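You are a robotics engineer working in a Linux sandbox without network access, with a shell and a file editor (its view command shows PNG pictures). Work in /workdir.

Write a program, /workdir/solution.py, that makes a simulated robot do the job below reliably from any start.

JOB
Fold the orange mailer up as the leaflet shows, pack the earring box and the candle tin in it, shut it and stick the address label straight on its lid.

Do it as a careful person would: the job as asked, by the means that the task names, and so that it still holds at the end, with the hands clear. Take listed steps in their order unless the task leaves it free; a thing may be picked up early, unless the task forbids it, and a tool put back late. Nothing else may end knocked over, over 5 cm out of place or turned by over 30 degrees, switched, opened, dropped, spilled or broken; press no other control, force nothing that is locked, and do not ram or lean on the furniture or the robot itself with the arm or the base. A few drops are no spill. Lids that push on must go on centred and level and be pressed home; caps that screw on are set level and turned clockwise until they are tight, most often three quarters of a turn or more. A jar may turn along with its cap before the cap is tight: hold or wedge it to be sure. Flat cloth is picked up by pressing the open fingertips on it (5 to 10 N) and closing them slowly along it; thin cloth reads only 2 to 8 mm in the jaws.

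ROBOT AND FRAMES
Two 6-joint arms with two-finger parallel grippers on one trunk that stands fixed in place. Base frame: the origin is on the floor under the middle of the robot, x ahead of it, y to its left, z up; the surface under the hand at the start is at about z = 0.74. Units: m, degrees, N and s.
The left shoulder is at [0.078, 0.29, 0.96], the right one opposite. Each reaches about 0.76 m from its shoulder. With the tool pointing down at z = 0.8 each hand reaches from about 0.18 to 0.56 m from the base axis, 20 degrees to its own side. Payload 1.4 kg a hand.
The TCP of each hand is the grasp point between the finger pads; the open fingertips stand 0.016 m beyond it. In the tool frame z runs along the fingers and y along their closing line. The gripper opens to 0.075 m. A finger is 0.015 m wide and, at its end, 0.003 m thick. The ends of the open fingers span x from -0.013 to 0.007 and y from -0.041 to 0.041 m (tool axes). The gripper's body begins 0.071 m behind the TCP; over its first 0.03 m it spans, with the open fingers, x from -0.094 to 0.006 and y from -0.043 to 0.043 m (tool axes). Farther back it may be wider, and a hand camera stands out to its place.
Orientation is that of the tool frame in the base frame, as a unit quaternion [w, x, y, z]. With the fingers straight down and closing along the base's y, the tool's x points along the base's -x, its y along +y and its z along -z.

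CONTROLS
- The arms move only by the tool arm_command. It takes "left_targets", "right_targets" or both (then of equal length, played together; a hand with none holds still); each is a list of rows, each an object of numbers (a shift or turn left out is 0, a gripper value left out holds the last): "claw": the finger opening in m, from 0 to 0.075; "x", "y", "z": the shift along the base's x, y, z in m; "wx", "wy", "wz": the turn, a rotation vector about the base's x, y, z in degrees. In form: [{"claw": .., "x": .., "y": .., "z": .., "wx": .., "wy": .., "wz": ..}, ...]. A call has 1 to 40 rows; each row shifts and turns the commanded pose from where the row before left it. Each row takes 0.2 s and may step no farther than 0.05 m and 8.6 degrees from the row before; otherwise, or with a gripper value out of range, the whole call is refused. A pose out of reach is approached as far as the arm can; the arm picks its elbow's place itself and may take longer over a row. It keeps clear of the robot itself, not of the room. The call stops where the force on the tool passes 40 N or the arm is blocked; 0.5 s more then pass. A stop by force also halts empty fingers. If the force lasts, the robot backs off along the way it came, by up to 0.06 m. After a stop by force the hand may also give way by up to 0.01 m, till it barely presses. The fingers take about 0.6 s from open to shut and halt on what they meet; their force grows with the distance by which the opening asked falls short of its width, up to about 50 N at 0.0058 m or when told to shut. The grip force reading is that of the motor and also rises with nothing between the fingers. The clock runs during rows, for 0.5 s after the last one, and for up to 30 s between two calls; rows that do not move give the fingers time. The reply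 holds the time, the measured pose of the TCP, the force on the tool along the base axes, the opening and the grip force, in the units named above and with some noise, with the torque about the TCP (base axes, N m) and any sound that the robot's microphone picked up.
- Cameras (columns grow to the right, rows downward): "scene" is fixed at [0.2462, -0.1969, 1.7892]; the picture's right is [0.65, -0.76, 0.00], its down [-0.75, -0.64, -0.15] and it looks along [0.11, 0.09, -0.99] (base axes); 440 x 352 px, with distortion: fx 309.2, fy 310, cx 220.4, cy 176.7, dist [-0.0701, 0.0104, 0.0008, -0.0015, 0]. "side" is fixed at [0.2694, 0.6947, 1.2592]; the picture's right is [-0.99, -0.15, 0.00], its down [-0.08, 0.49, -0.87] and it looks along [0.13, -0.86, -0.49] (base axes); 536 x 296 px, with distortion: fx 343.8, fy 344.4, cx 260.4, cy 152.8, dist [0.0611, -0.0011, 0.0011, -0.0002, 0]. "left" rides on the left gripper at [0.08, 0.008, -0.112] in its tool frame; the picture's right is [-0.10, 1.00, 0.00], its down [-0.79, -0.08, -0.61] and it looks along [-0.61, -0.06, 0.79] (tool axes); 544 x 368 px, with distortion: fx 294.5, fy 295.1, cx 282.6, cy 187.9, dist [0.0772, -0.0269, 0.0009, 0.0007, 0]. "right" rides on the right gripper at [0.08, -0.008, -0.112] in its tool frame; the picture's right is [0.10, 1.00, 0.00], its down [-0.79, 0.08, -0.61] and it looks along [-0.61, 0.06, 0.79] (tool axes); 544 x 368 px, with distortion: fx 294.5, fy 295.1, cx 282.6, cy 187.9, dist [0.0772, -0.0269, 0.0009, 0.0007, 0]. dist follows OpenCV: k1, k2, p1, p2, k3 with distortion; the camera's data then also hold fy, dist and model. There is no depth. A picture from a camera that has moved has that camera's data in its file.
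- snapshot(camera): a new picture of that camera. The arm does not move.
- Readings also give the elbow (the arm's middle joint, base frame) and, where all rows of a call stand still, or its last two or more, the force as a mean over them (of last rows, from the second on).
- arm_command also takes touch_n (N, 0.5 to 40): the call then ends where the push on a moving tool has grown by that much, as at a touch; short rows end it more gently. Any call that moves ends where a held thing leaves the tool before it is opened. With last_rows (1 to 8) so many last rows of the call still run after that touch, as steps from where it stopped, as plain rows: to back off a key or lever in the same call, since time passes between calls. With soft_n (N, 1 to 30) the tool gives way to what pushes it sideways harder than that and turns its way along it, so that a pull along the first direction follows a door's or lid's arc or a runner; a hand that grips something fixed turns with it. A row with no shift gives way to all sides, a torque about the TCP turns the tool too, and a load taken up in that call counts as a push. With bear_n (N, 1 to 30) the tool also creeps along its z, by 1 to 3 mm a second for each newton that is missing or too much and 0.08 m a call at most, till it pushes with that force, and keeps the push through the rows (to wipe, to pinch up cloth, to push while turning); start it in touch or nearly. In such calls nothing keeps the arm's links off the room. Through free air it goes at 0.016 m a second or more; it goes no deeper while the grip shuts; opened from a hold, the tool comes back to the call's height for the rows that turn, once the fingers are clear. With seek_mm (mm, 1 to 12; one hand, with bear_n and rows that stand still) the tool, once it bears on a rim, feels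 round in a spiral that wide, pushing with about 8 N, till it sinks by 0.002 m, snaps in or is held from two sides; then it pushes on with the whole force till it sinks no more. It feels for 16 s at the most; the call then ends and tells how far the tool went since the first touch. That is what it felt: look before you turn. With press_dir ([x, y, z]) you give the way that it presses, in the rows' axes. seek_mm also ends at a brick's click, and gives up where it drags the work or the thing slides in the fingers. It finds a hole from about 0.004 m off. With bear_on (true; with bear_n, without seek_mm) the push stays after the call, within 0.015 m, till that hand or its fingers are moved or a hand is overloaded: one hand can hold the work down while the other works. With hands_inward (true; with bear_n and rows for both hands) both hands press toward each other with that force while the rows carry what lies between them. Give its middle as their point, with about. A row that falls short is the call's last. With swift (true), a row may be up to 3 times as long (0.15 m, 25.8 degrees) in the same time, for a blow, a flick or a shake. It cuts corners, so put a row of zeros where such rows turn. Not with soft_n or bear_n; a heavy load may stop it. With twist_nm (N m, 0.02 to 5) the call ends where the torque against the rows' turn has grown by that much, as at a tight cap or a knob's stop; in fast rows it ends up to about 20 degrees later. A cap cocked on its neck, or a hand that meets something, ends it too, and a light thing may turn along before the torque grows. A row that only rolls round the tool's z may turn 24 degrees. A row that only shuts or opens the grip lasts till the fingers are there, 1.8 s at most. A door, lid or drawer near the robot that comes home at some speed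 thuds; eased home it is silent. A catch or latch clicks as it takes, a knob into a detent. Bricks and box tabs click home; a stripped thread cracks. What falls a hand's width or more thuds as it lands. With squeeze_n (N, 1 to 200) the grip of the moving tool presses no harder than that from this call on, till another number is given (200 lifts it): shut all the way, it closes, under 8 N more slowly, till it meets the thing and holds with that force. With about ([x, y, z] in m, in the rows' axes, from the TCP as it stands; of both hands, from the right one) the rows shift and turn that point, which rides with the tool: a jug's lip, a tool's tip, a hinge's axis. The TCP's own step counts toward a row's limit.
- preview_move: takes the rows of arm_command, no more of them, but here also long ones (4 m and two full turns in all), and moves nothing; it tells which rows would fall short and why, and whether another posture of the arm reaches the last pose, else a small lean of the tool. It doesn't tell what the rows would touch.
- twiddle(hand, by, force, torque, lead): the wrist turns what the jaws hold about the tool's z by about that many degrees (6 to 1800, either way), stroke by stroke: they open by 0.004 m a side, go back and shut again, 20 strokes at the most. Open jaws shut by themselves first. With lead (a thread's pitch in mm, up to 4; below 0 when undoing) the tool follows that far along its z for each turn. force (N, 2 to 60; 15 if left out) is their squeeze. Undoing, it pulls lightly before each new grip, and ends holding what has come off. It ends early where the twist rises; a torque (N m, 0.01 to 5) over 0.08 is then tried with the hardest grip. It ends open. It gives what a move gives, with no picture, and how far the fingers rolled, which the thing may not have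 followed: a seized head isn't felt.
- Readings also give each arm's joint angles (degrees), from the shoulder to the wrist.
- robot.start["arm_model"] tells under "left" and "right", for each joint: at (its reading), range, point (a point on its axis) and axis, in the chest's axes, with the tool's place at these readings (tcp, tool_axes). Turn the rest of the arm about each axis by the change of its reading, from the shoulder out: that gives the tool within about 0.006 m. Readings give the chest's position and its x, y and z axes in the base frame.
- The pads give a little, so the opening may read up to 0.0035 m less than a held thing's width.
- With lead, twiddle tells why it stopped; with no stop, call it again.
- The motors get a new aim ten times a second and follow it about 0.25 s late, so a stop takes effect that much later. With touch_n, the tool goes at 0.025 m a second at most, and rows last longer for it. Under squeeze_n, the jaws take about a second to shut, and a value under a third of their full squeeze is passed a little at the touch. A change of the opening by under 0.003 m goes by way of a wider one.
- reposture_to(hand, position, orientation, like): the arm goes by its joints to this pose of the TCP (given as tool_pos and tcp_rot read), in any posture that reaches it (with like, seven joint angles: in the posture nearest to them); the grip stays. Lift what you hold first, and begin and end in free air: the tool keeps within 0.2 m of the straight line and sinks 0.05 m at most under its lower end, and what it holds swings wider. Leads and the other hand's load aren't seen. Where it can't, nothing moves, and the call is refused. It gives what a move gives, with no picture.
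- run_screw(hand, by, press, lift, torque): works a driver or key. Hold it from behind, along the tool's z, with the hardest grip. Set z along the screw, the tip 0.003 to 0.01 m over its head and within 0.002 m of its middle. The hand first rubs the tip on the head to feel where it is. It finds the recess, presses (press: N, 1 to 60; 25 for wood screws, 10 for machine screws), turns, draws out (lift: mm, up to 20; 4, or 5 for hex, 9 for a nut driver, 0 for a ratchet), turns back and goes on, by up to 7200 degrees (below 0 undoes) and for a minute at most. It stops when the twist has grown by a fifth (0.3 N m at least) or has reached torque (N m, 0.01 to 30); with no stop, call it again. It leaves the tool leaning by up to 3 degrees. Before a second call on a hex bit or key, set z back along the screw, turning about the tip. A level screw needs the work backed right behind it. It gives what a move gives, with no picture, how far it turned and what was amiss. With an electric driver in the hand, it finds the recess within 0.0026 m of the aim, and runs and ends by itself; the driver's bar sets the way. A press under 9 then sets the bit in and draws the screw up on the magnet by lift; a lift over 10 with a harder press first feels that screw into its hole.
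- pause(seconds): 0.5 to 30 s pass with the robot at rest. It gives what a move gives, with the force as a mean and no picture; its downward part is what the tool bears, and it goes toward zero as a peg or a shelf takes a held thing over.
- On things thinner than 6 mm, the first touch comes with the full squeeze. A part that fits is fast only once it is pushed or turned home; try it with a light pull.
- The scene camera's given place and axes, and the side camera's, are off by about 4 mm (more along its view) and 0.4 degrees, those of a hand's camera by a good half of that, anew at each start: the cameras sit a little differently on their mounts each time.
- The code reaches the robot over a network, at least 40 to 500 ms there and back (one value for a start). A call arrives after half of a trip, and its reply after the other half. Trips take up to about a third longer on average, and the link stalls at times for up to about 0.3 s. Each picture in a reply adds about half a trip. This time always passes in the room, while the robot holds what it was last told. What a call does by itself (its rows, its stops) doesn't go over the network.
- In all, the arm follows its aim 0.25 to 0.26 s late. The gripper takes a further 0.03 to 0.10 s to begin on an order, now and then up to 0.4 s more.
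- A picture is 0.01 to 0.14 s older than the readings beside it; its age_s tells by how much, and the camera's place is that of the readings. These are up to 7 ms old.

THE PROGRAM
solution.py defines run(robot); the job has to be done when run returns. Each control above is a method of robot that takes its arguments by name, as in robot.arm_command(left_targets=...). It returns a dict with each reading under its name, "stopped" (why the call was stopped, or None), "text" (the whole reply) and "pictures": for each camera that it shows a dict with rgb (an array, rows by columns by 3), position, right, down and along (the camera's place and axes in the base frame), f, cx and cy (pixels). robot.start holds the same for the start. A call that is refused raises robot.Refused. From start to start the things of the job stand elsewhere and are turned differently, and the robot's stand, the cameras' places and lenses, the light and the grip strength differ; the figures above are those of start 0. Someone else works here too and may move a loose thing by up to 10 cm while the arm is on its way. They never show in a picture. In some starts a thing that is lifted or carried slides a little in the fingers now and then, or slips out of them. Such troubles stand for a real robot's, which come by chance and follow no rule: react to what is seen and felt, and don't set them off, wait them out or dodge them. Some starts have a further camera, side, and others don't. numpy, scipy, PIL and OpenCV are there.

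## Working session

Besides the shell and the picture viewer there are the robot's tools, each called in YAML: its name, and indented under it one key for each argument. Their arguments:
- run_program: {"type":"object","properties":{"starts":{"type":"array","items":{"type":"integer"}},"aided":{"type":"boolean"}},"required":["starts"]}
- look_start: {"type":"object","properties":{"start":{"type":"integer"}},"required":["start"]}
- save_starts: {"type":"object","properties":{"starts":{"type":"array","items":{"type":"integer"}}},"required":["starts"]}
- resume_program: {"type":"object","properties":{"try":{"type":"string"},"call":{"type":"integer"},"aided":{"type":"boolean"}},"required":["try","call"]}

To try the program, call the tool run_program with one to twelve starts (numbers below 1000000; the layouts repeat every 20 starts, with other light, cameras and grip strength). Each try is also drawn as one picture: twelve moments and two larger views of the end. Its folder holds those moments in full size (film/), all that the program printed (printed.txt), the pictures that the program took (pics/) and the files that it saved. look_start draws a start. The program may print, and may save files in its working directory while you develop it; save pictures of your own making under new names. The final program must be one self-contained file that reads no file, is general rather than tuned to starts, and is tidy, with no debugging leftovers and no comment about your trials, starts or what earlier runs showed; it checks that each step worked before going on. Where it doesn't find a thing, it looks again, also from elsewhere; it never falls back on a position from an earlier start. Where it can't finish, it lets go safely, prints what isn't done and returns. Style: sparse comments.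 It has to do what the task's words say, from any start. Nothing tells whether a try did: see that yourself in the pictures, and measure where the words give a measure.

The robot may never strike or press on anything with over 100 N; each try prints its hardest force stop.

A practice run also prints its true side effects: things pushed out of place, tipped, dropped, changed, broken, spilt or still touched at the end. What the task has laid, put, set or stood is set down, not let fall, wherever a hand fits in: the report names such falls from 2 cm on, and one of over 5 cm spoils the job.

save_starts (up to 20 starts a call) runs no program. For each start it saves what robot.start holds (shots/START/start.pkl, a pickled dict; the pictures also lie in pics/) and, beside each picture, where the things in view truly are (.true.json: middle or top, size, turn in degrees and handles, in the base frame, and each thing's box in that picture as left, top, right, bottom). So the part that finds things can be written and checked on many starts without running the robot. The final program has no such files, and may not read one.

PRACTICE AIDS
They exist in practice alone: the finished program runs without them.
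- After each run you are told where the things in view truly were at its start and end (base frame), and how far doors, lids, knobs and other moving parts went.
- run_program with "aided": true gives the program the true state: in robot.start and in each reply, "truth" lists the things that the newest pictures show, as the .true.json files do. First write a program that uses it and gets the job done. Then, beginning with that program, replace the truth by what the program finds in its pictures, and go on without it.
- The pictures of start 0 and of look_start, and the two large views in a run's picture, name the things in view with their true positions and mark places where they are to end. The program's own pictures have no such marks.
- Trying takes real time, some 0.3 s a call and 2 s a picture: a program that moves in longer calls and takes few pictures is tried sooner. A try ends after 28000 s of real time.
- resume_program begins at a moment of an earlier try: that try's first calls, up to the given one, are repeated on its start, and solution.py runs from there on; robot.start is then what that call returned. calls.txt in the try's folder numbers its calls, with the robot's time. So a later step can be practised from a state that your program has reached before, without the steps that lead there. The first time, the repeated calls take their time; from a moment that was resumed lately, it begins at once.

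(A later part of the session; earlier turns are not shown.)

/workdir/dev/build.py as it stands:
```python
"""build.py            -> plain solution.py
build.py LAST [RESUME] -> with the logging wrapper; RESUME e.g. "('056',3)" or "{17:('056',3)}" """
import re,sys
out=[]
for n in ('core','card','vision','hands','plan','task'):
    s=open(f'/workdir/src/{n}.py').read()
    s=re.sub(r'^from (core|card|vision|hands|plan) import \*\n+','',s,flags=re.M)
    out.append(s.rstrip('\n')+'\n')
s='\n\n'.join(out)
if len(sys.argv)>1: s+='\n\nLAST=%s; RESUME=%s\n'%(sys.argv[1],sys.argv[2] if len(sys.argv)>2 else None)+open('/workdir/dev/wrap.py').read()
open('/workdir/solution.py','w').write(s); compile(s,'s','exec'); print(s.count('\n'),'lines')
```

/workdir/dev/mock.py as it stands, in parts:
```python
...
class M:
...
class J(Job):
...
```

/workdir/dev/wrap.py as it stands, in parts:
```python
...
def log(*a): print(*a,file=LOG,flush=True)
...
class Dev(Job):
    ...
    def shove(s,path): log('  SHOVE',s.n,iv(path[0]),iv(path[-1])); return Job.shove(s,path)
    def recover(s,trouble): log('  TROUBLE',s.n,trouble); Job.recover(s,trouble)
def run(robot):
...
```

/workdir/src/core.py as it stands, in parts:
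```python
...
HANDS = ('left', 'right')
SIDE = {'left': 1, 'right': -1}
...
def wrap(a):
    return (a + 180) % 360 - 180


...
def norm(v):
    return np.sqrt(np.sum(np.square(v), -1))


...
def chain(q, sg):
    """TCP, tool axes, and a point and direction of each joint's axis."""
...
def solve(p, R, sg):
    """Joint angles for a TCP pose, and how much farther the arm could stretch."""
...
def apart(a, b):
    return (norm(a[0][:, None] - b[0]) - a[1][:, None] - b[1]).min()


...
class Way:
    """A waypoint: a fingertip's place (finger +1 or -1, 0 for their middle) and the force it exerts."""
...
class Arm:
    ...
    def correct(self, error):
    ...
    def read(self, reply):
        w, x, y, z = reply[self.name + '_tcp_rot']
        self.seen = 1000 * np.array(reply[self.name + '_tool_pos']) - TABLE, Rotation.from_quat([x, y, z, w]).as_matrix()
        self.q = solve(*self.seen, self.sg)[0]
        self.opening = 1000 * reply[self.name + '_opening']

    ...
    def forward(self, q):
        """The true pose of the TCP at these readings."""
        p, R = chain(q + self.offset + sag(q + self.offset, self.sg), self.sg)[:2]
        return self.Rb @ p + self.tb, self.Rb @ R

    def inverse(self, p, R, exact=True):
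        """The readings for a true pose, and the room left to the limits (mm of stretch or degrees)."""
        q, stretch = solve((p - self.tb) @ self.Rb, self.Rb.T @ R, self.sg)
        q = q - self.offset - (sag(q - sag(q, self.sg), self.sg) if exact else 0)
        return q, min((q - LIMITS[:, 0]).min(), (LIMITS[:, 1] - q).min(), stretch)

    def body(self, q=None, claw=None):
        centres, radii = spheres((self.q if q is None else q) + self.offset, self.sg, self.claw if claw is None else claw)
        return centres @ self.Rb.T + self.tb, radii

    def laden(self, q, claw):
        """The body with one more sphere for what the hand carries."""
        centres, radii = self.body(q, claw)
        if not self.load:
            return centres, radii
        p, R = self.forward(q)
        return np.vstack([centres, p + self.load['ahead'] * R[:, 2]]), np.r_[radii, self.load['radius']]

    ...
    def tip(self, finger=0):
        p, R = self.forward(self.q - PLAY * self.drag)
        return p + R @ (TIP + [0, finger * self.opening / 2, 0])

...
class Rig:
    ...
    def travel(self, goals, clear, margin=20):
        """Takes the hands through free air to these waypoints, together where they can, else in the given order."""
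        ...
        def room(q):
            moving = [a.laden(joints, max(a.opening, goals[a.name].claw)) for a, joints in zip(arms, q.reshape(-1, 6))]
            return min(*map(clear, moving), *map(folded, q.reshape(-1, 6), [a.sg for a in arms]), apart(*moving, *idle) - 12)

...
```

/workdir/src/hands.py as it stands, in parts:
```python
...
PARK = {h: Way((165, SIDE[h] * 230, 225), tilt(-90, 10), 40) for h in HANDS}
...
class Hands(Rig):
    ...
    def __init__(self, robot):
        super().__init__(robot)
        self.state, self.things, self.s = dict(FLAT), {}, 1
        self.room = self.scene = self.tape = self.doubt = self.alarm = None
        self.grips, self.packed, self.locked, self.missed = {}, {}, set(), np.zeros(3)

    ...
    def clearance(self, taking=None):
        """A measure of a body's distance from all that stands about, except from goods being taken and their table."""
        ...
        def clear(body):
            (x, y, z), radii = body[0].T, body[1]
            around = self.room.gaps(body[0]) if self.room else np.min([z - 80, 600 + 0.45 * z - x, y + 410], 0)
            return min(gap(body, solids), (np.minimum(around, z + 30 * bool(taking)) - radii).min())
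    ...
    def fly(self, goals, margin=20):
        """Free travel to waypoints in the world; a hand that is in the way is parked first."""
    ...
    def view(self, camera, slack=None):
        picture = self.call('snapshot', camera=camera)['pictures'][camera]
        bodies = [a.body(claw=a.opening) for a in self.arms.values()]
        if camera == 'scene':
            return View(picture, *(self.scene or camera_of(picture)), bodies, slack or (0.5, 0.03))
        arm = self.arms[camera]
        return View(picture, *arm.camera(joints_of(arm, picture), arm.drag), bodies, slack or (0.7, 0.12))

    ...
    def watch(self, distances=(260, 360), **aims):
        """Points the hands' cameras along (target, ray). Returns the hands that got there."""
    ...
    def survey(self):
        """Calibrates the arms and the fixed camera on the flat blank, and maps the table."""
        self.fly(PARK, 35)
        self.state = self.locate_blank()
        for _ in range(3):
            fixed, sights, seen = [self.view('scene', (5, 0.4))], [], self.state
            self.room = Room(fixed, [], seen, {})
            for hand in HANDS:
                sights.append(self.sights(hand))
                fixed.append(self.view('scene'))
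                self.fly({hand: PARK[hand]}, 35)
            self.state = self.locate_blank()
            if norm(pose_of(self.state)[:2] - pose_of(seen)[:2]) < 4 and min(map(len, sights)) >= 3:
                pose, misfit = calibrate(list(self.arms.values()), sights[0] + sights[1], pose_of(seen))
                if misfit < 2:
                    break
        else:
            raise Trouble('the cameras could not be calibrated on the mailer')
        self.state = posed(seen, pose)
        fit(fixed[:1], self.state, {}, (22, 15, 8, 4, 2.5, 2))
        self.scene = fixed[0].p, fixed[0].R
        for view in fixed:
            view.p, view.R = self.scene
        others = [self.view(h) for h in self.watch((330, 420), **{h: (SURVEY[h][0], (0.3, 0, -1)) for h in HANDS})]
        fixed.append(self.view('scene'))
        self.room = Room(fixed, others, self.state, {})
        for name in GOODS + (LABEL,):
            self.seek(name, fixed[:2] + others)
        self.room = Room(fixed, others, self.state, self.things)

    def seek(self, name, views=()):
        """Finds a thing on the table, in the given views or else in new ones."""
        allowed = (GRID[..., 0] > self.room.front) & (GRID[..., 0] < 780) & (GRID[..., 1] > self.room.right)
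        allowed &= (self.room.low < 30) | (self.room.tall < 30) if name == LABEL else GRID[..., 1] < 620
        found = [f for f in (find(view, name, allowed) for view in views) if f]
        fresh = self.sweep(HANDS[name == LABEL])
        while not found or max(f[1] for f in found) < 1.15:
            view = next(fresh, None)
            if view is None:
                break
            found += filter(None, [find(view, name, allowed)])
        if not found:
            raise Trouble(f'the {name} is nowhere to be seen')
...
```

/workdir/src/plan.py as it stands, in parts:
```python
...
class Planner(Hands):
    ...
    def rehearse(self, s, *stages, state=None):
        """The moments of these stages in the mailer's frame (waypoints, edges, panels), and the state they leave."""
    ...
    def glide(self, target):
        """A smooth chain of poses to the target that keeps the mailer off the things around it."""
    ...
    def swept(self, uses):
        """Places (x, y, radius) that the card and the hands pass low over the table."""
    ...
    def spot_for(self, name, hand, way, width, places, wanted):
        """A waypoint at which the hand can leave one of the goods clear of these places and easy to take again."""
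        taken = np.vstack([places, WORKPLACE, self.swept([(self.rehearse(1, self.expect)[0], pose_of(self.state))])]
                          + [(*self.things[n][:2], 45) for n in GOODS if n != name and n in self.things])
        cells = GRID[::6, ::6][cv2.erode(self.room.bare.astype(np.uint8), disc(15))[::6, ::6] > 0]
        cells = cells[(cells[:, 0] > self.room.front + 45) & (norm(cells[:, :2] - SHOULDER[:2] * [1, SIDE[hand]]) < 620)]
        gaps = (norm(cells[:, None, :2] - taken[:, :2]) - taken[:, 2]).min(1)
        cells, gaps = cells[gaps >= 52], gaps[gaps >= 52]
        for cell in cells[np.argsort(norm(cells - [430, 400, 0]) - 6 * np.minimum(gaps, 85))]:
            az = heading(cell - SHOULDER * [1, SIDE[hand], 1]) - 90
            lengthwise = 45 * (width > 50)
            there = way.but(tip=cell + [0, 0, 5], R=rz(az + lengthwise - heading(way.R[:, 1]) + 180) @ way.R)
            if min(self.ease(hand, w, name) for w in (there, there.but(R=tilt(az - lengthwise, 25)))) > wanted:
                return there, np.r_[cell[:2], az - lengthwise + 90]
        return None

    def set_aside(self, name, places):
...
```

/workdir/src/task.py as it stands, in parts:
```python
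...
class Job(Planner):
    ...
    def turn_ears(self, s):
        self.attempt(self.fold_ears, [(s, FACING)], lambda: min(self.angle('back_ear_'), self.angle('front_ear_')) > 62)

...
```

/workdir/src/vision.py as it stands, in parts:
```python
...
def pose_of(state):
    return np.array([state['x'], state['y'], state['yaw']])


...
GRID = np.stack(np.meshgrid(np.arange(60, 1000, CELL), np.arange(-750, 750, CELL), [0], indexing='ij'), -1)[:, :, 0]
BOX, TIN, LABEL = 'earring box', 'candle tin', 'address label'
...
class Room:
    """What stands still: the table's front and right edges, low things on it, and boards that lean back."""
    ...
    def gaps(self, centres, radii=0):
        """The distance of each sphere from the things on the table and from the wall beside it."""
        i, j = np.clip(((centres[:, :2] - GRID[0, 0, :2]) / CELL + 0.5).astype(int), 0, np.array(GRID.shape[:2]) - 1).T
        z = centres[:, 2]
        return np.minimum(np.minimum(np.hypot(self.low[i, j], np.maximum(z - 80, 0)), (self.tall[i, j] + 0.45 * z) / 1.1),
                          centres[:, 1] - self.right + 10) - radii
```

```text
truly, parts that move: orange mailer right front ear turns from 90 (shut) to 0 (open) degrees: -0 at the start, -0 to 163.1 on the way, 89.4 at the end; orange mailer right outer wall turns from 90 (shut) to 0 (open) degrees: -0 at the start, -0.3 to 90.4 on the way, 89.5 at the end; orange mailer right wall top turns from 90 (shut) to 0 (open) degrees: -0 at the start, -0.1 to 94.7 on the way, 92.3 at the end; orange mailer right inner wall turns from 90 (shut) to 0 (open) degrees: -0 at the start, -0 to 110.3 on the way, 87 at the end; orange mailer front wall turns from 90 (shut) to 0 (open) degrees: 0 at the start, 0 to 106.2 on the way, 89.3 at the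 end; orange mailer right back ear turns from 90 (shut) to 0 (open) degrees: 0 at the start, -4.6 to 156.2 on the way, 89.4 at the end; orange mailer left front ear turns from 90 (shut) to 0 (open) degrees: -0 at the start, -0 to 159.8 on the way, 89.4 at the end; orange mailer back wall turns from 90 (shut) to 0 (open) degrees: -0 at the start, -0 to 138.2 on the way, 90.9 at the end
Done.

start 1078: the program ran to its end; ended at 1382 s after 646 calls; force stops 0; side effects: none; picture: runs/107_start1078/film.png
truly, at the start (base frame, m): orange mailer middle [0.509, 0.044, 0.741], turned -155.0 degrees; earring box middle [0.462, 0.196, 0.748], turned -129.0 degrees; orange mailer inside top [0.51, 0.04, 0.743], turned -155.0 degrees; candle tin middle [0.495, 0.286, 0.748], turned -175.0 degrees; address label middle [0.524, -0.39, 0.815], turned -97.0 degrees; orange mailer right inner wall middle [0.35, -0.032, 0.741], turned to -0.0 degrees (shut 90.0, open 0.0); orange mailer right wall top middle [0.378, -0.019, 0.741], turned to -0.0 degrees (shut 90.0, open 0.0); orange mailer right outer wall middle [0.407, -0.005, 0.741], turned to -0.0 degrees (shut 90.0, open 0.0); orange mailer right back ear middle [0.45, -0.072, 0.741], turned to 0.0 degrees (shut 90.0, open 0.0); gravestone middle [0.459, 0.57, 0.766], turned -90.0 degrees; chimney middle [0.459, 0.505, 0.76], turned -90.0 degrees; chimney middle [0.459, 0.455, 0.76], turned -90.0 degrees; orange mailer right front ear middle [0.382, 0.071, 0.741], turned to -0.0 degrees (shut 90.0, open 0.0); orange mailer right lid wing middle [0.493, -0.141, 0.741], turned to 0.0 degrees (shut 90.0, open 0.0); dead tree middle [0.517, 0.56, 0.778], turned -90.0 degrees; roof bat middle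 [0.517, 0.475, 0.775], turned -90.0 degrees
truly, at the end (base frame, m): orange mailer middle [0.447, 0.045, 0.741], turned -78.0 degrees; earring box middle [0.452, 0.014, 0.751], turned 11.0 degrees; orange mailer inside top [0.451, 0.046, 0.743], turned -78.0 degrees; candle tin middle [0.436, 0.073, 0.751], turned -163.0 degrees; address label middle [0.454, 0.035, 0.799], turned -78.0 degrees; orange mailer left front ear middle [0.402, 0.117, 0.77], turned to 89.4 degrees (shut 90.0, open 0.0); orange mailer left wall top middle [0.431, 0.123, 0.799], turned to 92.6 degrees (shut 90.0, open 0.0); orange mailer left outer wall middle [0.43, 0.127, 0.771], turned to 89.5 degrees (shut 90.0, open 0.0); orange mailer left inner wall middle [0.432, 0.12, 0.771], turned to 86.7 degrees (shut 90.0, open 0.0); orange mailer left lid wing middle [0.434, 0.112, 0.776], turned to 98.9 degrees (shut 90.0, open 0.0); orange mailer front wall middle [0.396, 0.034, 0.77], turned to 88.8 degrees (shut 90.0, open 0.0); orange mailer tuck flap middle [0.399, 0.035, 0.769], turned to 88.2 degrees (shut 90.0, open 0.0); orange mailer left back ear middle [0.459, 0.129, 0.769], turned to 89.5 degrees (shut 90.0, open 0.0); orange mailer lid middle [0.447, 0.045, 0.797], turned to 91.3 degrees (shut 90.0, open 0.0); orange mailer right front ear middle [0.434, -0.04, 0.77], turned to 89.4 degrees (shut 90.0, open 0.0); orange mailer right wall top middle [0.463, -0.034, 0.799], turned to 92.3 degrees (shut 90.0, open 0.0)
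truly, parts that move: orange mailer right inner wall turns from 90 (shut) to 0 (open) degrees: -0 at the start, -0 to 111.4 on the way, 87 at the end; orange mailer right wall top turns from 90 (shut) to 0 (open) degrees: -0 at the start, -0 to 94.3 on the way, 92.3 at the end; orange mailer right outer wall turns from 90 (shut) to 0 (open) degrees: -0 at the start, -0.3 to 90.4 on the way, 89.5 at the end; orange mailer right back ear turns from 90 (shut) to 0 (open) degrees: 0 at the start, -0.8 to 158.6 on the way, 89.5 at the end; orange mailer right front ear turns from 90 (shut) to 0 (open) degrees: -0 at the start, -0 to 162.2 on the way, 89.4 at the end; orange mailer right lid wing turns from 90 (shut) to 0 (open) degrees: 0 at the start, 0 to 172 on the way, 103.1 at the end; orange mailer front wall turns from 90 (shut) to 0 (open) degrees: 0 at the start, 0 to 105.9 on the way, 88.8 at the end; orange mailer left front ear turns from 90 (shut) to 0 (open) degrees: -0 at the start, -0 to 164.5 on the way, 89.4 at the end
Done.

start 1079: the program ran to its end; ended at 1487 s after 706 calls; force stops 0; side effects: none; picture: runs/107_start1079/film.png
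truly, at the start (base frame, m): orange mailer middle [0.467, 0.064, 0.741], turned 93.0 degrees; earring box middle [0.345, 0.287, 0.748], turned -114.0 degrees; orange mailer inside top [0.463, 0.064, 0.743], turned 93.0 degrees; candle tin middle [0.44, 0.401, 0.748], turned -119.0 degrees; address label middle [0.467, -0.214, 0.815], turned -97.0 degrees; orange mailer left lid wing middle [0.312, -0.037, 0.741], turned to 0.0 degrees (shut 90.0, open 0.0); orange mailer right lid wing middle [0.303, 0.149, 0.741], turned to 0.0 degrees (shut 90.0, open 0.0); orange mailer right back ear middle [0.383, 0.163, 0.741], turned to 0.0 degrees (shut 90.0, open 0.0); orange mailer tuck flap middle [0.233, 0.053, 0.741], turned to -0.0 degrees (shut 90.0, open 0.0); orange mailer lid middle [0.308, 0.056, 0.741], turned to -0.0 degrees (shut 90.0, open 0.0); orange mailer left back ear middle [0.393, -0.042, 0.741], turned to 0.0 degrees (shut 90.0, open 0.0); orange mailer right inner wall middle [0.459, 0.24, 0.741], turned to -0.0 degrees (shut 90.0, open 0.0); orange mailer right wall top middle [0.46, 0.209, 0.741], turned to -0.0 degrees (shut 90.0, open 0.0); orange mailer right outer wall middle [0.462, 0.177, 0.741], turned to -0.0 degrees (shut 90.0, open 0.0); orange mailer back wall middle [0.387, 0.06, 0.741], turned to -0.0 degrees (shut 90.0, open 0.0); orange mailer left outer wall middle [0.473, -0.048, 0.741], turned to -0.0 degrees (shut 90.0, open 0.0)
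truly, at the end (base frame, m): orange mailer middle [0.428, 0.019, 0.741], turned -84.0 degrees; earring box middle [0.426, -0.009, 0.751], turned -174.0 degrees; orange mailer inside top [0.432, 0.02, 0.743], turned -84.0 degrees; candle tin middle [0.418, 0.051, 0.751], turned -115.0 degrees; address label middle [0.428, 0.008, 0.799], turned -82.0 degrees; orange mailer left front ear middle [0.39, 0.096, 0.77], turned to 89.4 degrees (shut 90.0, open 0.0); orange mailer left wall top middle [0.419, 0.099, 0.799], turned to 92.6 degrees (shut 90.0, open 0.0); orange mailer left outer wall middle [0.419, 0.102, 0.771], turned to 89.5 degrees (shut 90.0, open 0.0); orange mailer left inner wall middle [0.42, 0.095, 0.771], turned to 86.7 degrees (shut 90.0, open 0.0); orange mailer left lid wing middle [0.421, 0.088, 0.776], turned to 97.7 degrees (shut 90.0, open 0.0); orange mailer right front ear middle [0.407, -0.064, 0.77], turned to 89.4 degrees (shut 90.0, open 0.0); orange mailer front wall middle [0.376, 0.013, 0.77], turned to 88.8 degrees (shut 90.0, open 0.0); orange mailer tuck flap middle [0.379, 0.014, 0.769], turned to 88.2 degrees (shut 90.0, open 0.0); orange mailer right wall top middle [0.437, -0.061, 0.799], turned to 92.5 degrees (shut 90.0, open 0.0); orange mailer left back ear middle [0.448, 0.102, 0.769], turned to 89.5 degrees (shut 90.0, open 0.0); orange mailer right outer wall middle [0.437, -0.064, 0.771], turned to 89.5 degrees (shut 90.0, open 0.0)
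truly, parts that move: orange mailer left lid wing turns from 90 (shut) to 0 (open) degrees: 0 at the start, -0.6 to 163.3 on the way, 97.7 at the end; orange mailer right lid wing turns from 90 (shut) to 0 (open) degrees: 0 at the start, 0 to 168.6 on the way, 101 at the end; orange mailer right back ear turns from 90 (shut) to 0 (open) degrees: 0 at the start, -0.8 to 154.7 on the way, 89.5 at the end; orange mailer tuck flap turns from 90 (shut) to 0 (open) degrees: -0 at the start, -0.1 to 116.1 on the way, 88.2 at the end; orange mailer lid turns from 90 (shut) to 0 (open) degrees: -0 at the start, -9 to 97.7 on the way, 91.3 at the end; orange mailer left back ear turns from 90 (shut) to 0 (open) degrees: 0 at the start, -5 to 151.5 on the way, 89.5 at the end; orange mailer right inner wall turns from 90 (shut) to 0 (open) degrees: -0 at the start, -0 to 110.2 on the way, 86.8 at the end; orange mailer right wall top turns from 90 (shut) to 0 (open) degrees: -0 at the start, -0 to 94.3 on the way, 92.5 at the end
the candle tin is not where it was
Done.
```

View /workdir/runs/107_start1076/film.png

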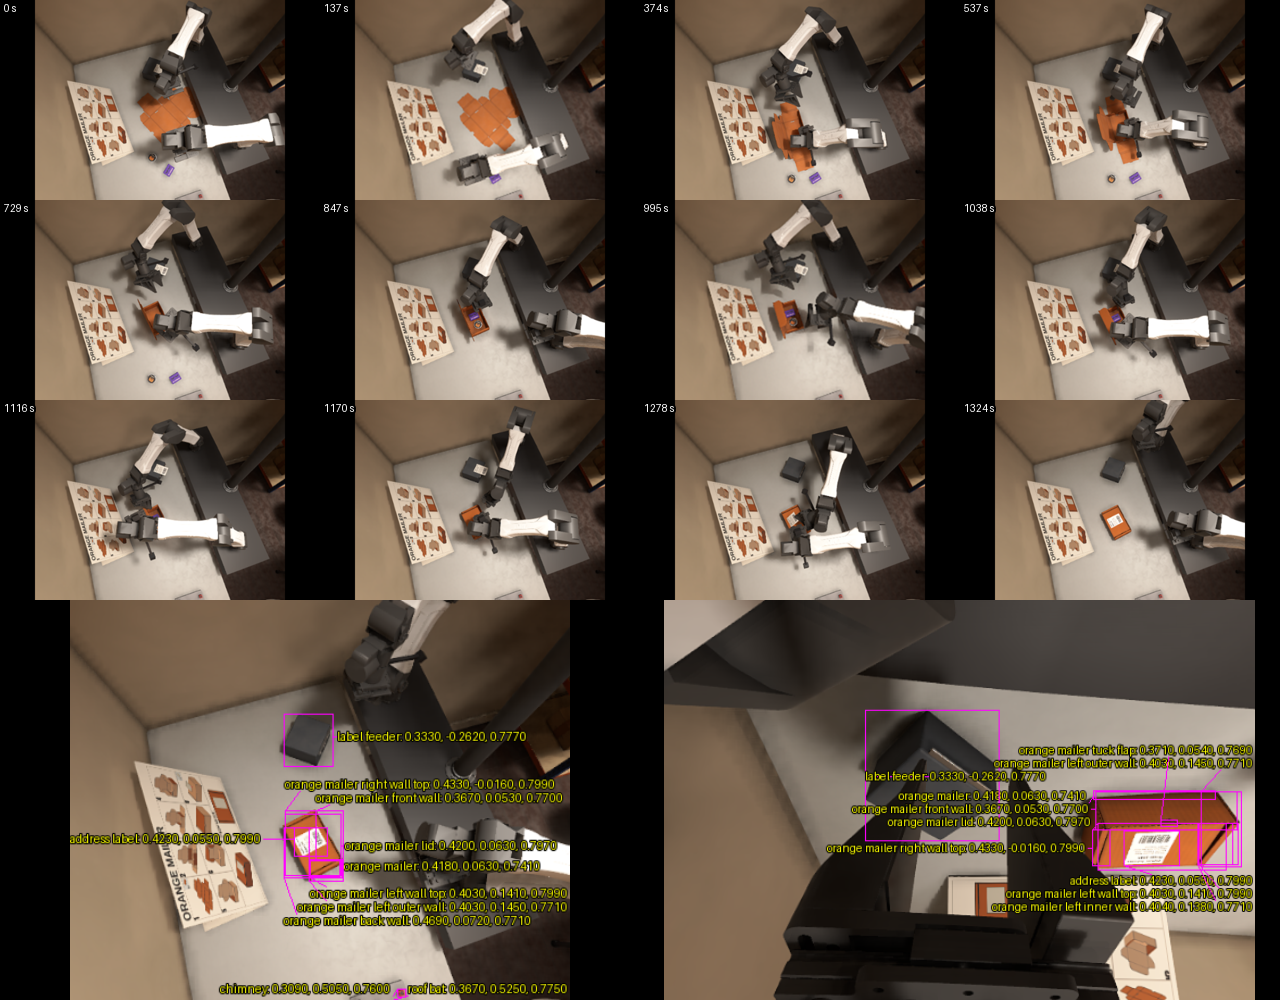

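View /workdir/runs/107_start1071/film.png

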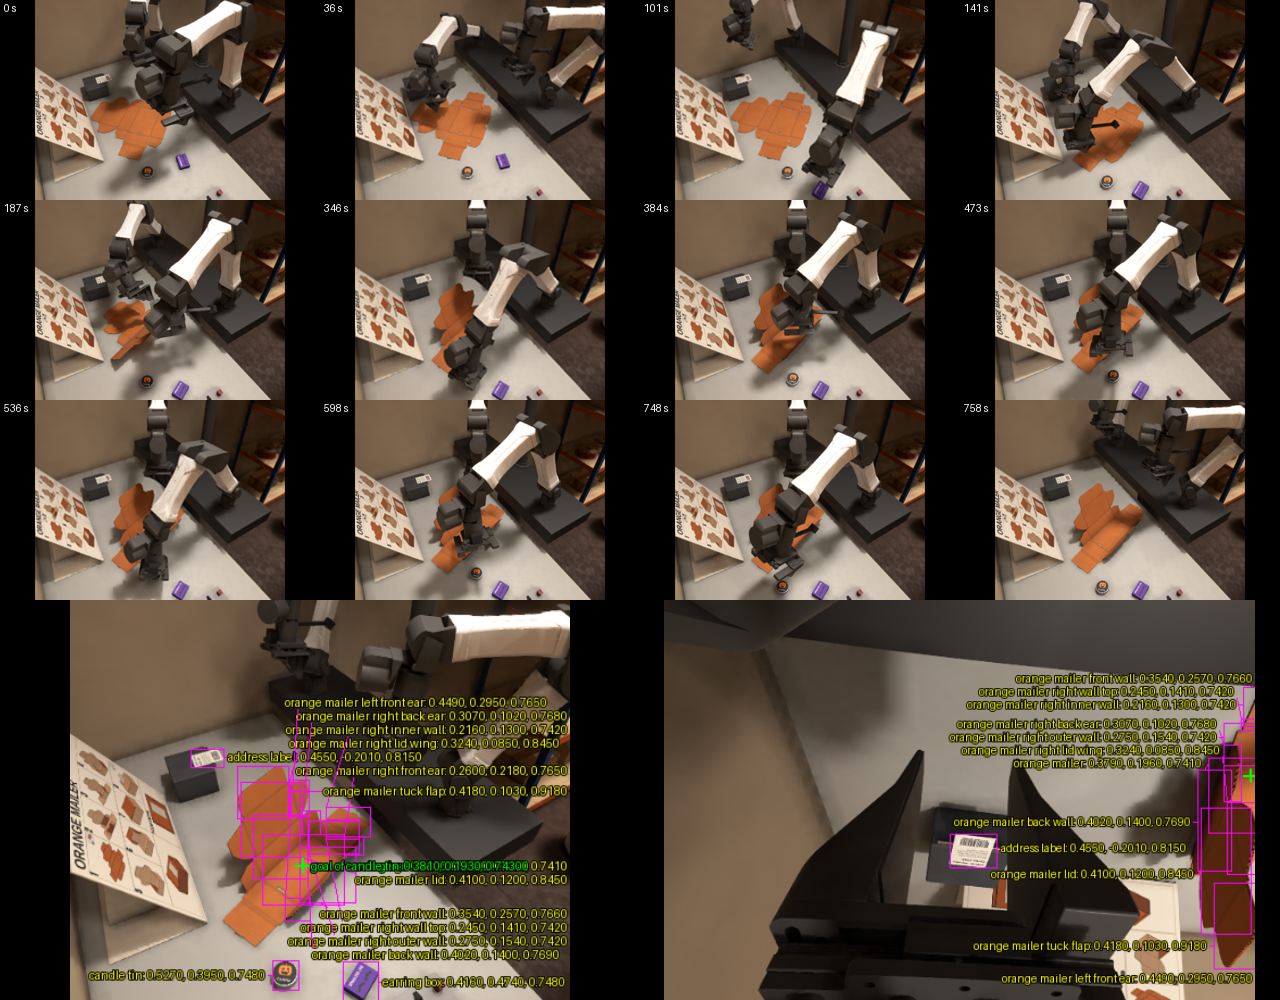

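```bash
cd /workdir; awk '{d=$2-p; p=$2; printf "%s%s%.1f ", $1, substr($4,1,1), d} END{print ""}' runs/107_start1071/calls.txt | cut -d' ' -f130-215 | fold -w 220
```

```text
130s0.2 131a2.3 132a3.5 133p30.7 134a2.4 135a1.9 136a2.1 137p1.2 138s0.1 139s0.3 140s0.2 141a3.7 142a2.4 143s0.2 144a1.9 145a1.5 146a1.4 147a1.8 148a4.6 149p5.7 150a2.2 151a1.5 152a1.5 153a3.3 154p1.1 155s0.2 156s0.2 157
s0.3 158a5.4 159p1.1 160s0.2 161a1.5 162a1.5 163a3.7 164a1.0 165a9.5 166a1.5 167a3.0 168s0.1 169a2.0 170p1.2 171s0.1 172a1.5 173a1.5 174a3.7 175a1.6 176a9.6 177a1.5 178a2.8 179s0.2 180a1.7 181p1.2 182s0.2 183a1.4 184a1.5
 185a3.7 186a1.6 187a10.0 188a1.5 189a2.8 190s0.2 191a1.7 192p1.2 193s0.2 194a1.4 195a1.5 196a1.5 197a1.4 198a3.7 199a1.1 200a10.3 201a1.5 202a2.9 203s0.2 204a3.1 205p1.2 206s0.1 207s0.3 208s0.2 209a6.0 210p1.1 211s0.2 2
12a1.5 213a1.5 214a3.6 215a1.6
```

```bash
cd /workdir; cat > dev/rep.py <<'E'
import sys; sys.argv+=['-v']; sys.path.insert(0,'/workdir/dev')
from mock import *
import core
m=M(pickle.load(open('/workdir/shots/11/start.pkl','rb'))); j=J(m); j.n=11; j.pics=0; j.moves=''
d=pickle.load(open('/workdir/runs/098_start1051/job04.pkl','rb'))
arms=d.pop('arms'); room=d.pop('room'); j.room=Room.__new__(Room); j.room.__dict__.update(room)
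j.state=d['state']; j.things=d['things']; print(j.things,pose_of(j.state))
j.things[BOX]=np.array([416,474,26.]); j.things[TIN]=np.array([527,395,0.])
for h in HANDS: j.arms[h].correct(arms[h]['error'])
j.fly(PARK)
r0=core.route
def route(a,b,room,margin):
    t=time.process_time(); p=r0(a,b,room,margin)
    if time.process_time()-t>.3 or p is None: print('      route',p and len(p),'%.1f s'%(time.process_time()-t),a,b,'ends %.0f %.0f'%(room(a),room(b)),margin)
    return p
core.route=route
img=np.dstack([j.room.bare*255,(j.room.low<1)*255,(j.room.tall<1)*255]).astype(np.uint8)
cv2.imwrite('/workdir/v/room.png',cv2.resize(img[::-1,::-1],None,fx=1.5,fy=1.5)); print(GRID[0,0],GRID[-1,-1])
j.turn_ears(1)
E
OMP_NUM_THREADS=1 python dev/rep.py 2>&1 | tail -20
```

```text
{'address label': array([ 454., -203.,  -94.]), 'earring box': array([528., 492.,  22.]), 'candle tin': array([600., 384.,   9.])} [ 378.  193. -158.]
[  60. -750.    0.] [999. 747.   0.]
    shove [ 378.  193. -158.] -> [ 366.  156. -103.] of [360. 140. -80.]
    shove [ 366.  156. -103.] -> [360. 140. -80.] of [360. 140. -80.]
    at [360. 140. -80.] s 1 28 #17.13/44 
```

```bash
cd /workdir; sed -i '$d' dev/rep.py; cat >> dev/rep.py <<'E'
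for tin in ((485,355),(527,395),(505,375)):
    j.things[TIN]=np.array([*tin,0.]); j.fly(PARK)
    here=pose_of(j.state)
    for target in ((420,160,-90),(460,200,-100)):
        j.things[TIN]=np.array([*tin,0.]); j.fly(PARK)
        places=j.swept([(j.rehearse(1,j.fold_ears)[0],np.array(target,float))]+[(j.rehearse(1,j.expect)[0],p) for p in j.glide(np.array(target,float))])
        try: j.set_aside(TIN,places)
        except RuntimeError as e: print('FAIL',e); j.arms['left'].load=None
E
OMP_NUM_THREADS=1 python dev/rep.py 2>&1 | tail -30
```

```text
{'address label': array([ 454., -203.,  -94.]), 'earring box': array([528., 492.,  22.]), 'candle tin': array([600., 384.,   9.])} [ 378.  193. -158.]
[  60. -750.    0.] [999. 747.   0.]
    pick candle tin [485. 355.   0.] left 30
    put [546. 438.   5.]
    pick candle tin [485. 355.   0.] left 30
    put [546. 492.   5.]
    pick candle tin [527. 395.   0.] left 30
    put [546. 438.   5.]
    pick candle tin [527. 395.   0.] left 30
    put [546. 492.   5.]
    pick candle tin [505. 375.   0.] left 30
    put [546. 438.   5.]
    pick candle tin [505. 375.   0.] left 30
    put [546. 492.   5.]
```

View /workdir/v/room.png

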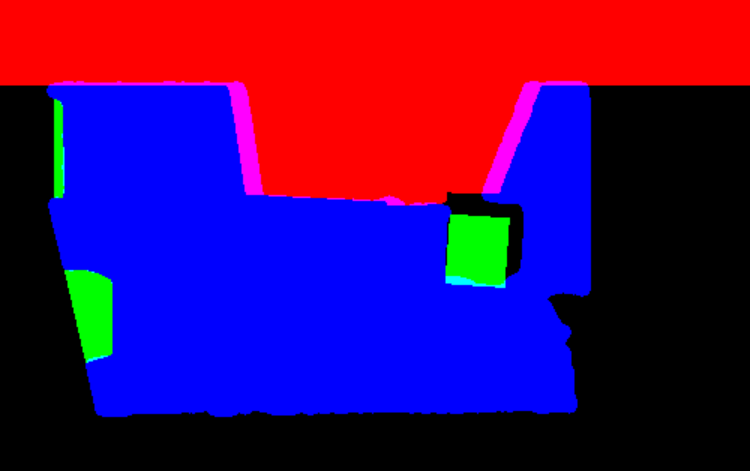

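```bash
cd /workdir; python - <<'E'
s=open('dev/wrap.py').read()
s=s.replace("    def recover(s,trouble):","""    def travel(s,goals,clear,margin=20):
        try: Job.travel(s,goals,clear,margin)
        except Trouble as t:
            if 'no free way' in str(t):
                d={a:b for a,b in s.__dict__.items() if a not in('robot','text','seen')}; d['arms']={h:a.__dict__ for h,a in s.arms.items()}; d['room']=s.room.__dict__
                d['goals']={h:w.__dict__ for h,w in goals.items()}; pickle.dump(d,open('noway.pkl','wb')); log('NOWAY',s.n); raise RuntimeError('noway')
            raise
    def recover(s,trouble):""")
open('dev/wrap.py','w').write(s)
E
python dev/build.py 4
```

```text
2513 lines
```

run_program:
  starts: [1071]
  aided: true

```text
start 1071: the program ran to its end; ended at 289 s after 166 calls; force stops 0; side effects: order candle is still touched; picture: runs/108_start1071/film.png
truly, at the start (base frame, m): orange mailer middle [0.372, 0.114, 0.741], turned -136.0 degrees; earring box middle [0.343, 0.383, 0.748], turned 75.0 degrees; orange mailer inside top [0.375, 0.111, 0.743], turned -136.0 degrees; candle tin middle [0.485, 0.355, 0.748], turned 147.0 degrees; address label middle [0.455, -0.201, 0.815], turned -94.0 degrees; orange mailer right inner wall middle [0.244, -0.008, 0.741], turned to -0.0 degrees (shut 90.0, open 0.0); orange mailer right wall top middle [0.267, 0.014, 0.741], turned to -0.0 degrees (shut 90.0, open 0.0); orange mailer right outer wall middle [0.291, 0.036, 0.741], turned to -0.0 degrees (shut 90.0, open 0.0); orange mailer right back ear middle [0.353, -0.014, 0.741], turned to 0.0 degrees (shut 90.0, open 0.0); orange mailer right front ear middle [0.243, 0.1, 0.741], turned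 to -0.0 degrees (shut 90.0, open 0.0); orange mailer right lid wing middle [0.415, -0.066, 0.741], turned to 0.0 degrees (shut 90.0, open 0.0); orange mailer left front ear middle [0.392, 0.242, 0.741], turned to -0.0 degrees (shut 90.0, open 0.0); orange mailer back wall middle [0.428, 0.055, 0.741], turned to -0.0 degrees (shut 90.0, open 0.0); orange mailer front wall middle [0.317, 0.172, 0.741], turned to 0.0 degrees (shut 90.0, open 0.0); orange mailer lid middle [0.482, -0.002, 0.741], turned to -0.0 degrees (shut 90.0, open 0.0); orange mailer left wall top middle [0.477, 0.214, 0.741], turned to -0.0 degrees (shut 90.0, open 0.0)
truly, at the end (base frame, m): orange mailer middle [0.378, 0.199, 0.741], turned -158.0 degrees; earring box middle [0.413, 0.472, 0.748], turned 26.0 degrees; orange mailer inside top [0.38, 0.195, 0.743], turned -158.0 degrees; candle tin middle [0.499, 0.388, 0.784], turned 143.0 degrees; address label middle [0.455, -0.201, 0.815], turned -94.0 degrees; orange mailer left front ear middle [0.45, 0.297, 0.766], turned to 0.0 degrees (shut 90.0, open 0.0); orange mailer left inner wall middle [0.542, 0.263, 0.743], turned to 0.1 degrees (shut 90.0, open 0.0); orange mailer left wall top middle [0.513, 0.252, 0.742], turned to -0.1 degrees (shut 90.0, open 0.0); orange mailer right lid wing middle [0.321, 0.089, 0.846], turned to 0.4 degrees (shut 90.0, open 0.0); orange mailer left outer wall middle [0.483, 0.24, 0.742], turned to 0.8 degrees (shut 90.0, open 0.0); orange mailer tuck flap middle [0.414, 0.108, 0.919], turned to -0.1 degrees (shut 90.0, open 0.0); grooved corner post middle [0.425, 0.549, 0.782], turned -90.0 degrees; orange mailer lid middle [0.408, 0.124, 0.845], turned to 6.2 degrees (shut 90.0, open 0.0); orange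 mailer front wall middle [0.354, 0.26, 0.766], turned to 60.5 degrees (shut 90.0, open 0.0); orange mailer right front ear middle [0.259, 0.222, 0.766], turned to 0.1 degrees (shut 90.0, open 0.0); orange mailer left back ear middle [0.496, 0.18, 0.768], turned to 0.0 degrees (shut 90.0, open 0.0)
truly, parts that move: orange mailer right inner wall turns from 90 (shut) to 0 (open) degrees: -0 at the start, -0 to -0 on the way, 0 at the end; orange mailer right wall top turns from 90 (shut) to 0 (open) degrees: -0 at the start, -0 to -0 on the way, 0 at the end; orange mailer right outer wall turns from 90 (shut) to 0 (open) degrees: -0 at the start, -0.3 to 0.6 on the way, 0.1 at the end; orange mailer right back ear turns from 90 (shut) to 0 (open) degrees: 0 at the start, -1.1 to 0.2 on the way, -0 at the end; orange mailer right front ear turns from 90 (shut) to 0 (open) degrees: -0 at the start, -0 to 0.1 on the way, 0.1 at the end; orange mailer right lid wing turns from 90 (shut) to 0 (open) degrees: 0 at the start, 0 to 0.4 on the way, 0.4 at the end; orange mailer left front ear turns from 90 (shut) to 0 (open) degrees: -0 at the start, -0 to -0 on the way, 0 at the end; orange mailer back wall turns from 90 (shut) to 0 (open) degrees: -0 at the start, -0 to 138.3 on the way, 71.3 at the end
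CRASH at the right ears
```

```bash
cd /workdir; cat > dev/rep2.py <<'E'
import sys; sys.argv+=['-v']; sys.path.insert(0,'/workdir/dev')
from mock import *
import core
m=M(pickle.load(open('/workdir/shots/11/start.pkl','rb'))); j=J(m); j.n=11; j.pics=0; j.moves=''
d=pickle.load(open('/workdir/runs/108_start1071/noway.pkl','rb'))
arms=d.pop('arms'); room=d.pop('room'); j.room=Room.__new__(Room); j.room.__dict__.update(room)
j.state=d['state']; j.things=d['things']; print(j.things,pose_of(j.state))
for h in HANDS: j.arms[h].__dict__.update(arms[h])
g=d['goals']['left']; w=Way(g['tip'],g['R'],g['claw']); a=j.arms['left']; clear=j.clearance()
q1,r1=a.inverse(w.p,w.R); print(a.tip(),w.tip,a.aim,q1,r1)
for t in np.linspace(0,1,15):
    q=a.aim+t*(q1-a.aim); b=a.laden(q,a.opening); gs=j.room.gaps(*b)
    print('%.2f'%t,a.forward(q)[0],'clear %.0f'%clear(b),'room %.0f #%d'%(gs.min(),gs.argmin()),b[0][gs.argmin()],'stretch %.0f'%solve(*chain(q,1)[:2],1)[1], 'apart %.0f'%apart(b,j.arms['right'].body()))
img=np.dstack([j.room.bare*255,(j.room.low<1)*255,(j.room.tall<1)*255]).astype(np.uint8).copy()
for p,c in ((a.tip(),(255,255,255)),(w.tip,(0,255,255)),(j.things[BOX],(255,0,255))): cv2.circle(img,(int((p[1]+750)/3),int((p[0]-60)/3)),6,c,-1)
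cv2.imwrite('/workdir/v/room.png',cv2.resize(img[::-1,::-1],None,fx=1.5,fy=1.5))
E
OMP_NUM_THREADS=1 python dev/rep2.py 2>&1 | tail -20
```

```text
{'address label': array([ 453., -206.,  -94.]), 'earring box': array([420., 474.,  26.])} [ 377.  196. -159.]
[503. 386.  39.] [ 258. -228.   43.] [-11.  39.  95.  24.  93.   5.] [69. 64. 47. 47. 89.  1.] 22.909626716662615
0.00 [498. 383.  57.] clear 20 room 146 #54 [501. 384.  50.] stretch 126 apart 106
0.07 [515. 340.  59.] clear 21 room 108 #54 [518. 341.  51.] stretch 116 apart 91
0.14 [527. 294.  60.] clear 19 room 75 #54 [530. 294.  52.] stretch 106 apart 76
0.21 [533. 246.  61.] clear 20 room 60 #54 [536. 246.  53.] stretch 97 apart 52
0.29 [535. 197.  61.] clear -11 room 58 #54 [538. 197.  54.] stretch 88 apart 26
0.36 [530. 148.  62.] clear -17 room 58 #54 [533. 147.  55.] stretch 80 apart 1
0.43 [521.  98.  62.] clear -6 room 63 #54 [524.  97.  55.] stretch 72 apart -19
0.50 [505.  49.  62.] clear -25 room 77 #10 [572.  54. 156.] stretch 64 apart -28
0.57 [485.   1.  62.] clear -1 room 94 #10 [551.  -1. 156.] stretch 57 apart -43
0.64 [458. -44.  62.] clear 24 room 58 #17 [462. -88. 117.] stretch 50 apart -59
0.71 [427. -87.  61.] clear 21 room 21 #14 [ 419. -119.   88.] stretch 43 apart -47
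0.79 [ 390. -127.   61.] clear 13 room 13 #54 [ 392. -130.   53.] stretch 37 apart -23
0.86 [ 349. -163.   60.] clear 22 room 42 #3 [ 382. -163.   87.] stretch 32 apart 2
0.93 [ 304. -195.   59.] clear 21 room 79 #6 [ 345. -208.  114.] stretch 27 apart 31
1.00 [ 256. -222.   57.] clear 20 room 102 #10 [ 308. -263.  152.] stretch 22 apart 49
```

View /workdir/v/room.png

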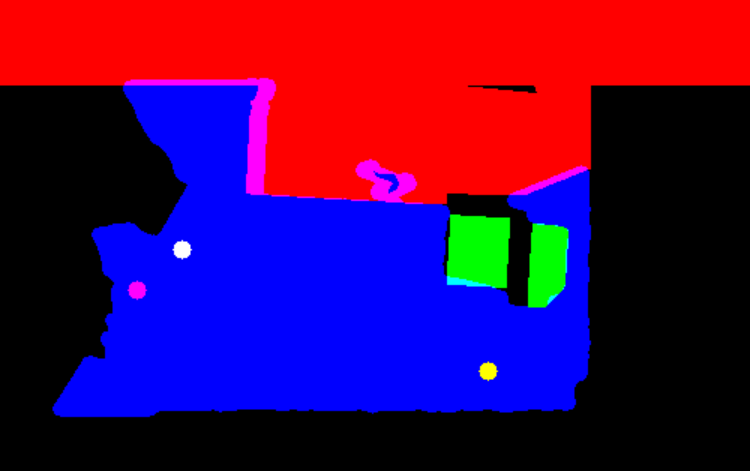

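```bash
cd /workdir; grep -n "def bare_table" -A32 src/vision.py; python - <<'E'
def sub(f,a,b):
    s=open(f).read(); assert s.count(a)==1,(f,a,s.count(a)); open(f,'w').write(s.replace(a,b))
sub('src/hands.py',"""        self.room = Room(fixed, others, self.state, self.things)

""","""        self.room = Room(fixed, others, self.state, self.things)
        self.mapped = fixed, others, self.state, dict(self.things)

    def widen(self):
        \"\"\"Maps the table farther to the left, once. Returns whether it did.\"\"\"
        if not self.mapped:
            return False
        (fixed, others, state, things), self.mapped = self.mapped, None
        for spot in (540, 500, 0), (330, 500, 0):
            others += [self.view(h) for h in self.watch((330, 420), left=(spot, (0.3, 0.3, -1)))]
        self.room = Room(fixed, others, state, things)
        return True

""")
sub('src/hands.py',"self.room = self.scene = self.tape","self.room = self.mapped = self.scene = self.tape")
sub('src/plan.py',"""        gaps = (norm(cells[:, None, :2] - taken[:, :2]) - taken[:, 2]).min(1)
        cells, gaps = cells[gaps >= 52], gaps[gaps >= 52]
""","""        gaps = (norm(cells[:, None, :2] - taken[:, :2]) - taken[:, 2]).min(1)
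        free = (gaps >= 52) & (cells[:, 1] * SIDE[hand] > -60)
        cells, gaps = cells[free], gaps[free]
""")
sub('src/plan.py',"""                        break
                else:
                    return
""","""                        break
                else:
                    return self.set_aside(name, places) if self.widen() else None
""")
E
```

```text
404:def bare_table(view, card):
405-    """The cells of the grid that the picture shows, and those of them that are bare table or under the card."""
406-    uv = view.project(GRID)
407-    tone = cv2.GaussianBlur(np.log(view.rgb + 20), (0, 0), 0.7)
408-    slope = np.hypot(*[cv2.Sobel(tone, -1, dx, 1 - dx) / 8 for dx in (0, 1)]).max(2)
409-    light, tint = view.at(view.rgb.sum(2), uv, 0), view.at(view.orange, uv, 1)
410-    seen = cv2.erode(view.at(view.open, uv, 0), disc(2)) > 0.9
411-    plain = seen & (view.at(slope, uv, 1) < 0.045)
412-    middle = plain & ~card & within(GRID - [470, 0, 0], 240, 800)
413-    if middle.sum() < 300:
414-        return card, card
415-    bright, glare = np.percentile(light[middle], 75), view.at(view.rgb[..., 0], uv, 0) > 247
416-    middle &= light > 0.7 * bright
417-    usual = np.median(tint[middle & ~glare if (middle & ~glare).sum() > 200 else middle])
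418-    plain &= (light > 0.33 * bright) & ((np.abs(tint - usual) < 0.055) | glare & (tint < usual))
419-    _, parts, sizes, _ = cv2.connectedComponentsWithStats((~plain).astype(np.uint8))
420-    return seen, plain | (sizes[parts, cv2.CC_STAT_AREA] < 25) | card
421-
422-
423-class Room:
424-    """What stands still: the table's front and right edges, low things on it, and boards that lean back."""
425-
426-    def __init__(self, fixed, others, state, things):
427-        x, y = GRID[:, 0, 0], GRID[0, :, 1]
428-        local = lambda pose: (GRID - place(pose)[1]) @ rz(pose[2])
429-        card = cv2.dilate((owner(local(pose_of(state))) >= 0).astype(np.uint8), disc(5)) > 0
430-        seen, bare = np.zeros((2, *card.shape), bool)
431-        for views in (fixed, others):
432-            unknown = ~seen
433-            for view in views:
434-                shown, free = bare_table(view, card)
435-                seen, bare = seen | shown, bare | free & unknown
436-        bare[x < 170] = False
```

```bash
cd /workdir; sed -i "s/not in('robot','text','seen')/not in('robot','text','seen','mapped')/g" dev/wrap.py; python - <<'E'
s=open('dev/wrap.py').read()
s=s.replace("    def recover(s,trouble):","""    def widen(s):
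        r=Job.widen(s); log('  WIDEN',s.n,r,s.room.front,s.room.right)
        cv2.imwrite('room.png',cv2.resize(np.dstack([s.room.bare*255,(s.room.low<1)*255,(s.room.tall<1)*255]).astype(np.uint8)[::-1,::-1],None,fx=1.5,fy=1.5)); return r
    def recover(s,trouble):""")
open('dev/wrap.py','w').write(s)
E
python dev/build.py 4; OMP_NUM_THREADS=1 python dev/mock.py 11; (for n in 0 1 2 3 4 5 6 7 8 9 10 12 13 14 15 16 17 18 19; do echo $n; done | OMP_NUM_THREADS=1 xargs -P 1 -n 1 python dev/mock.py > v/mock_109.txt 2>&1 &)
```

```text
2528 lines
11 front 180 ps24 25 25 pss25 22 s11 s30 20 30 30 p30 ps26 s28 s24 20 20 22  V1 (48, -1, -16)>(48, -16)  | t 913 calls 378 pics 123 cpu 30 bad 0
```

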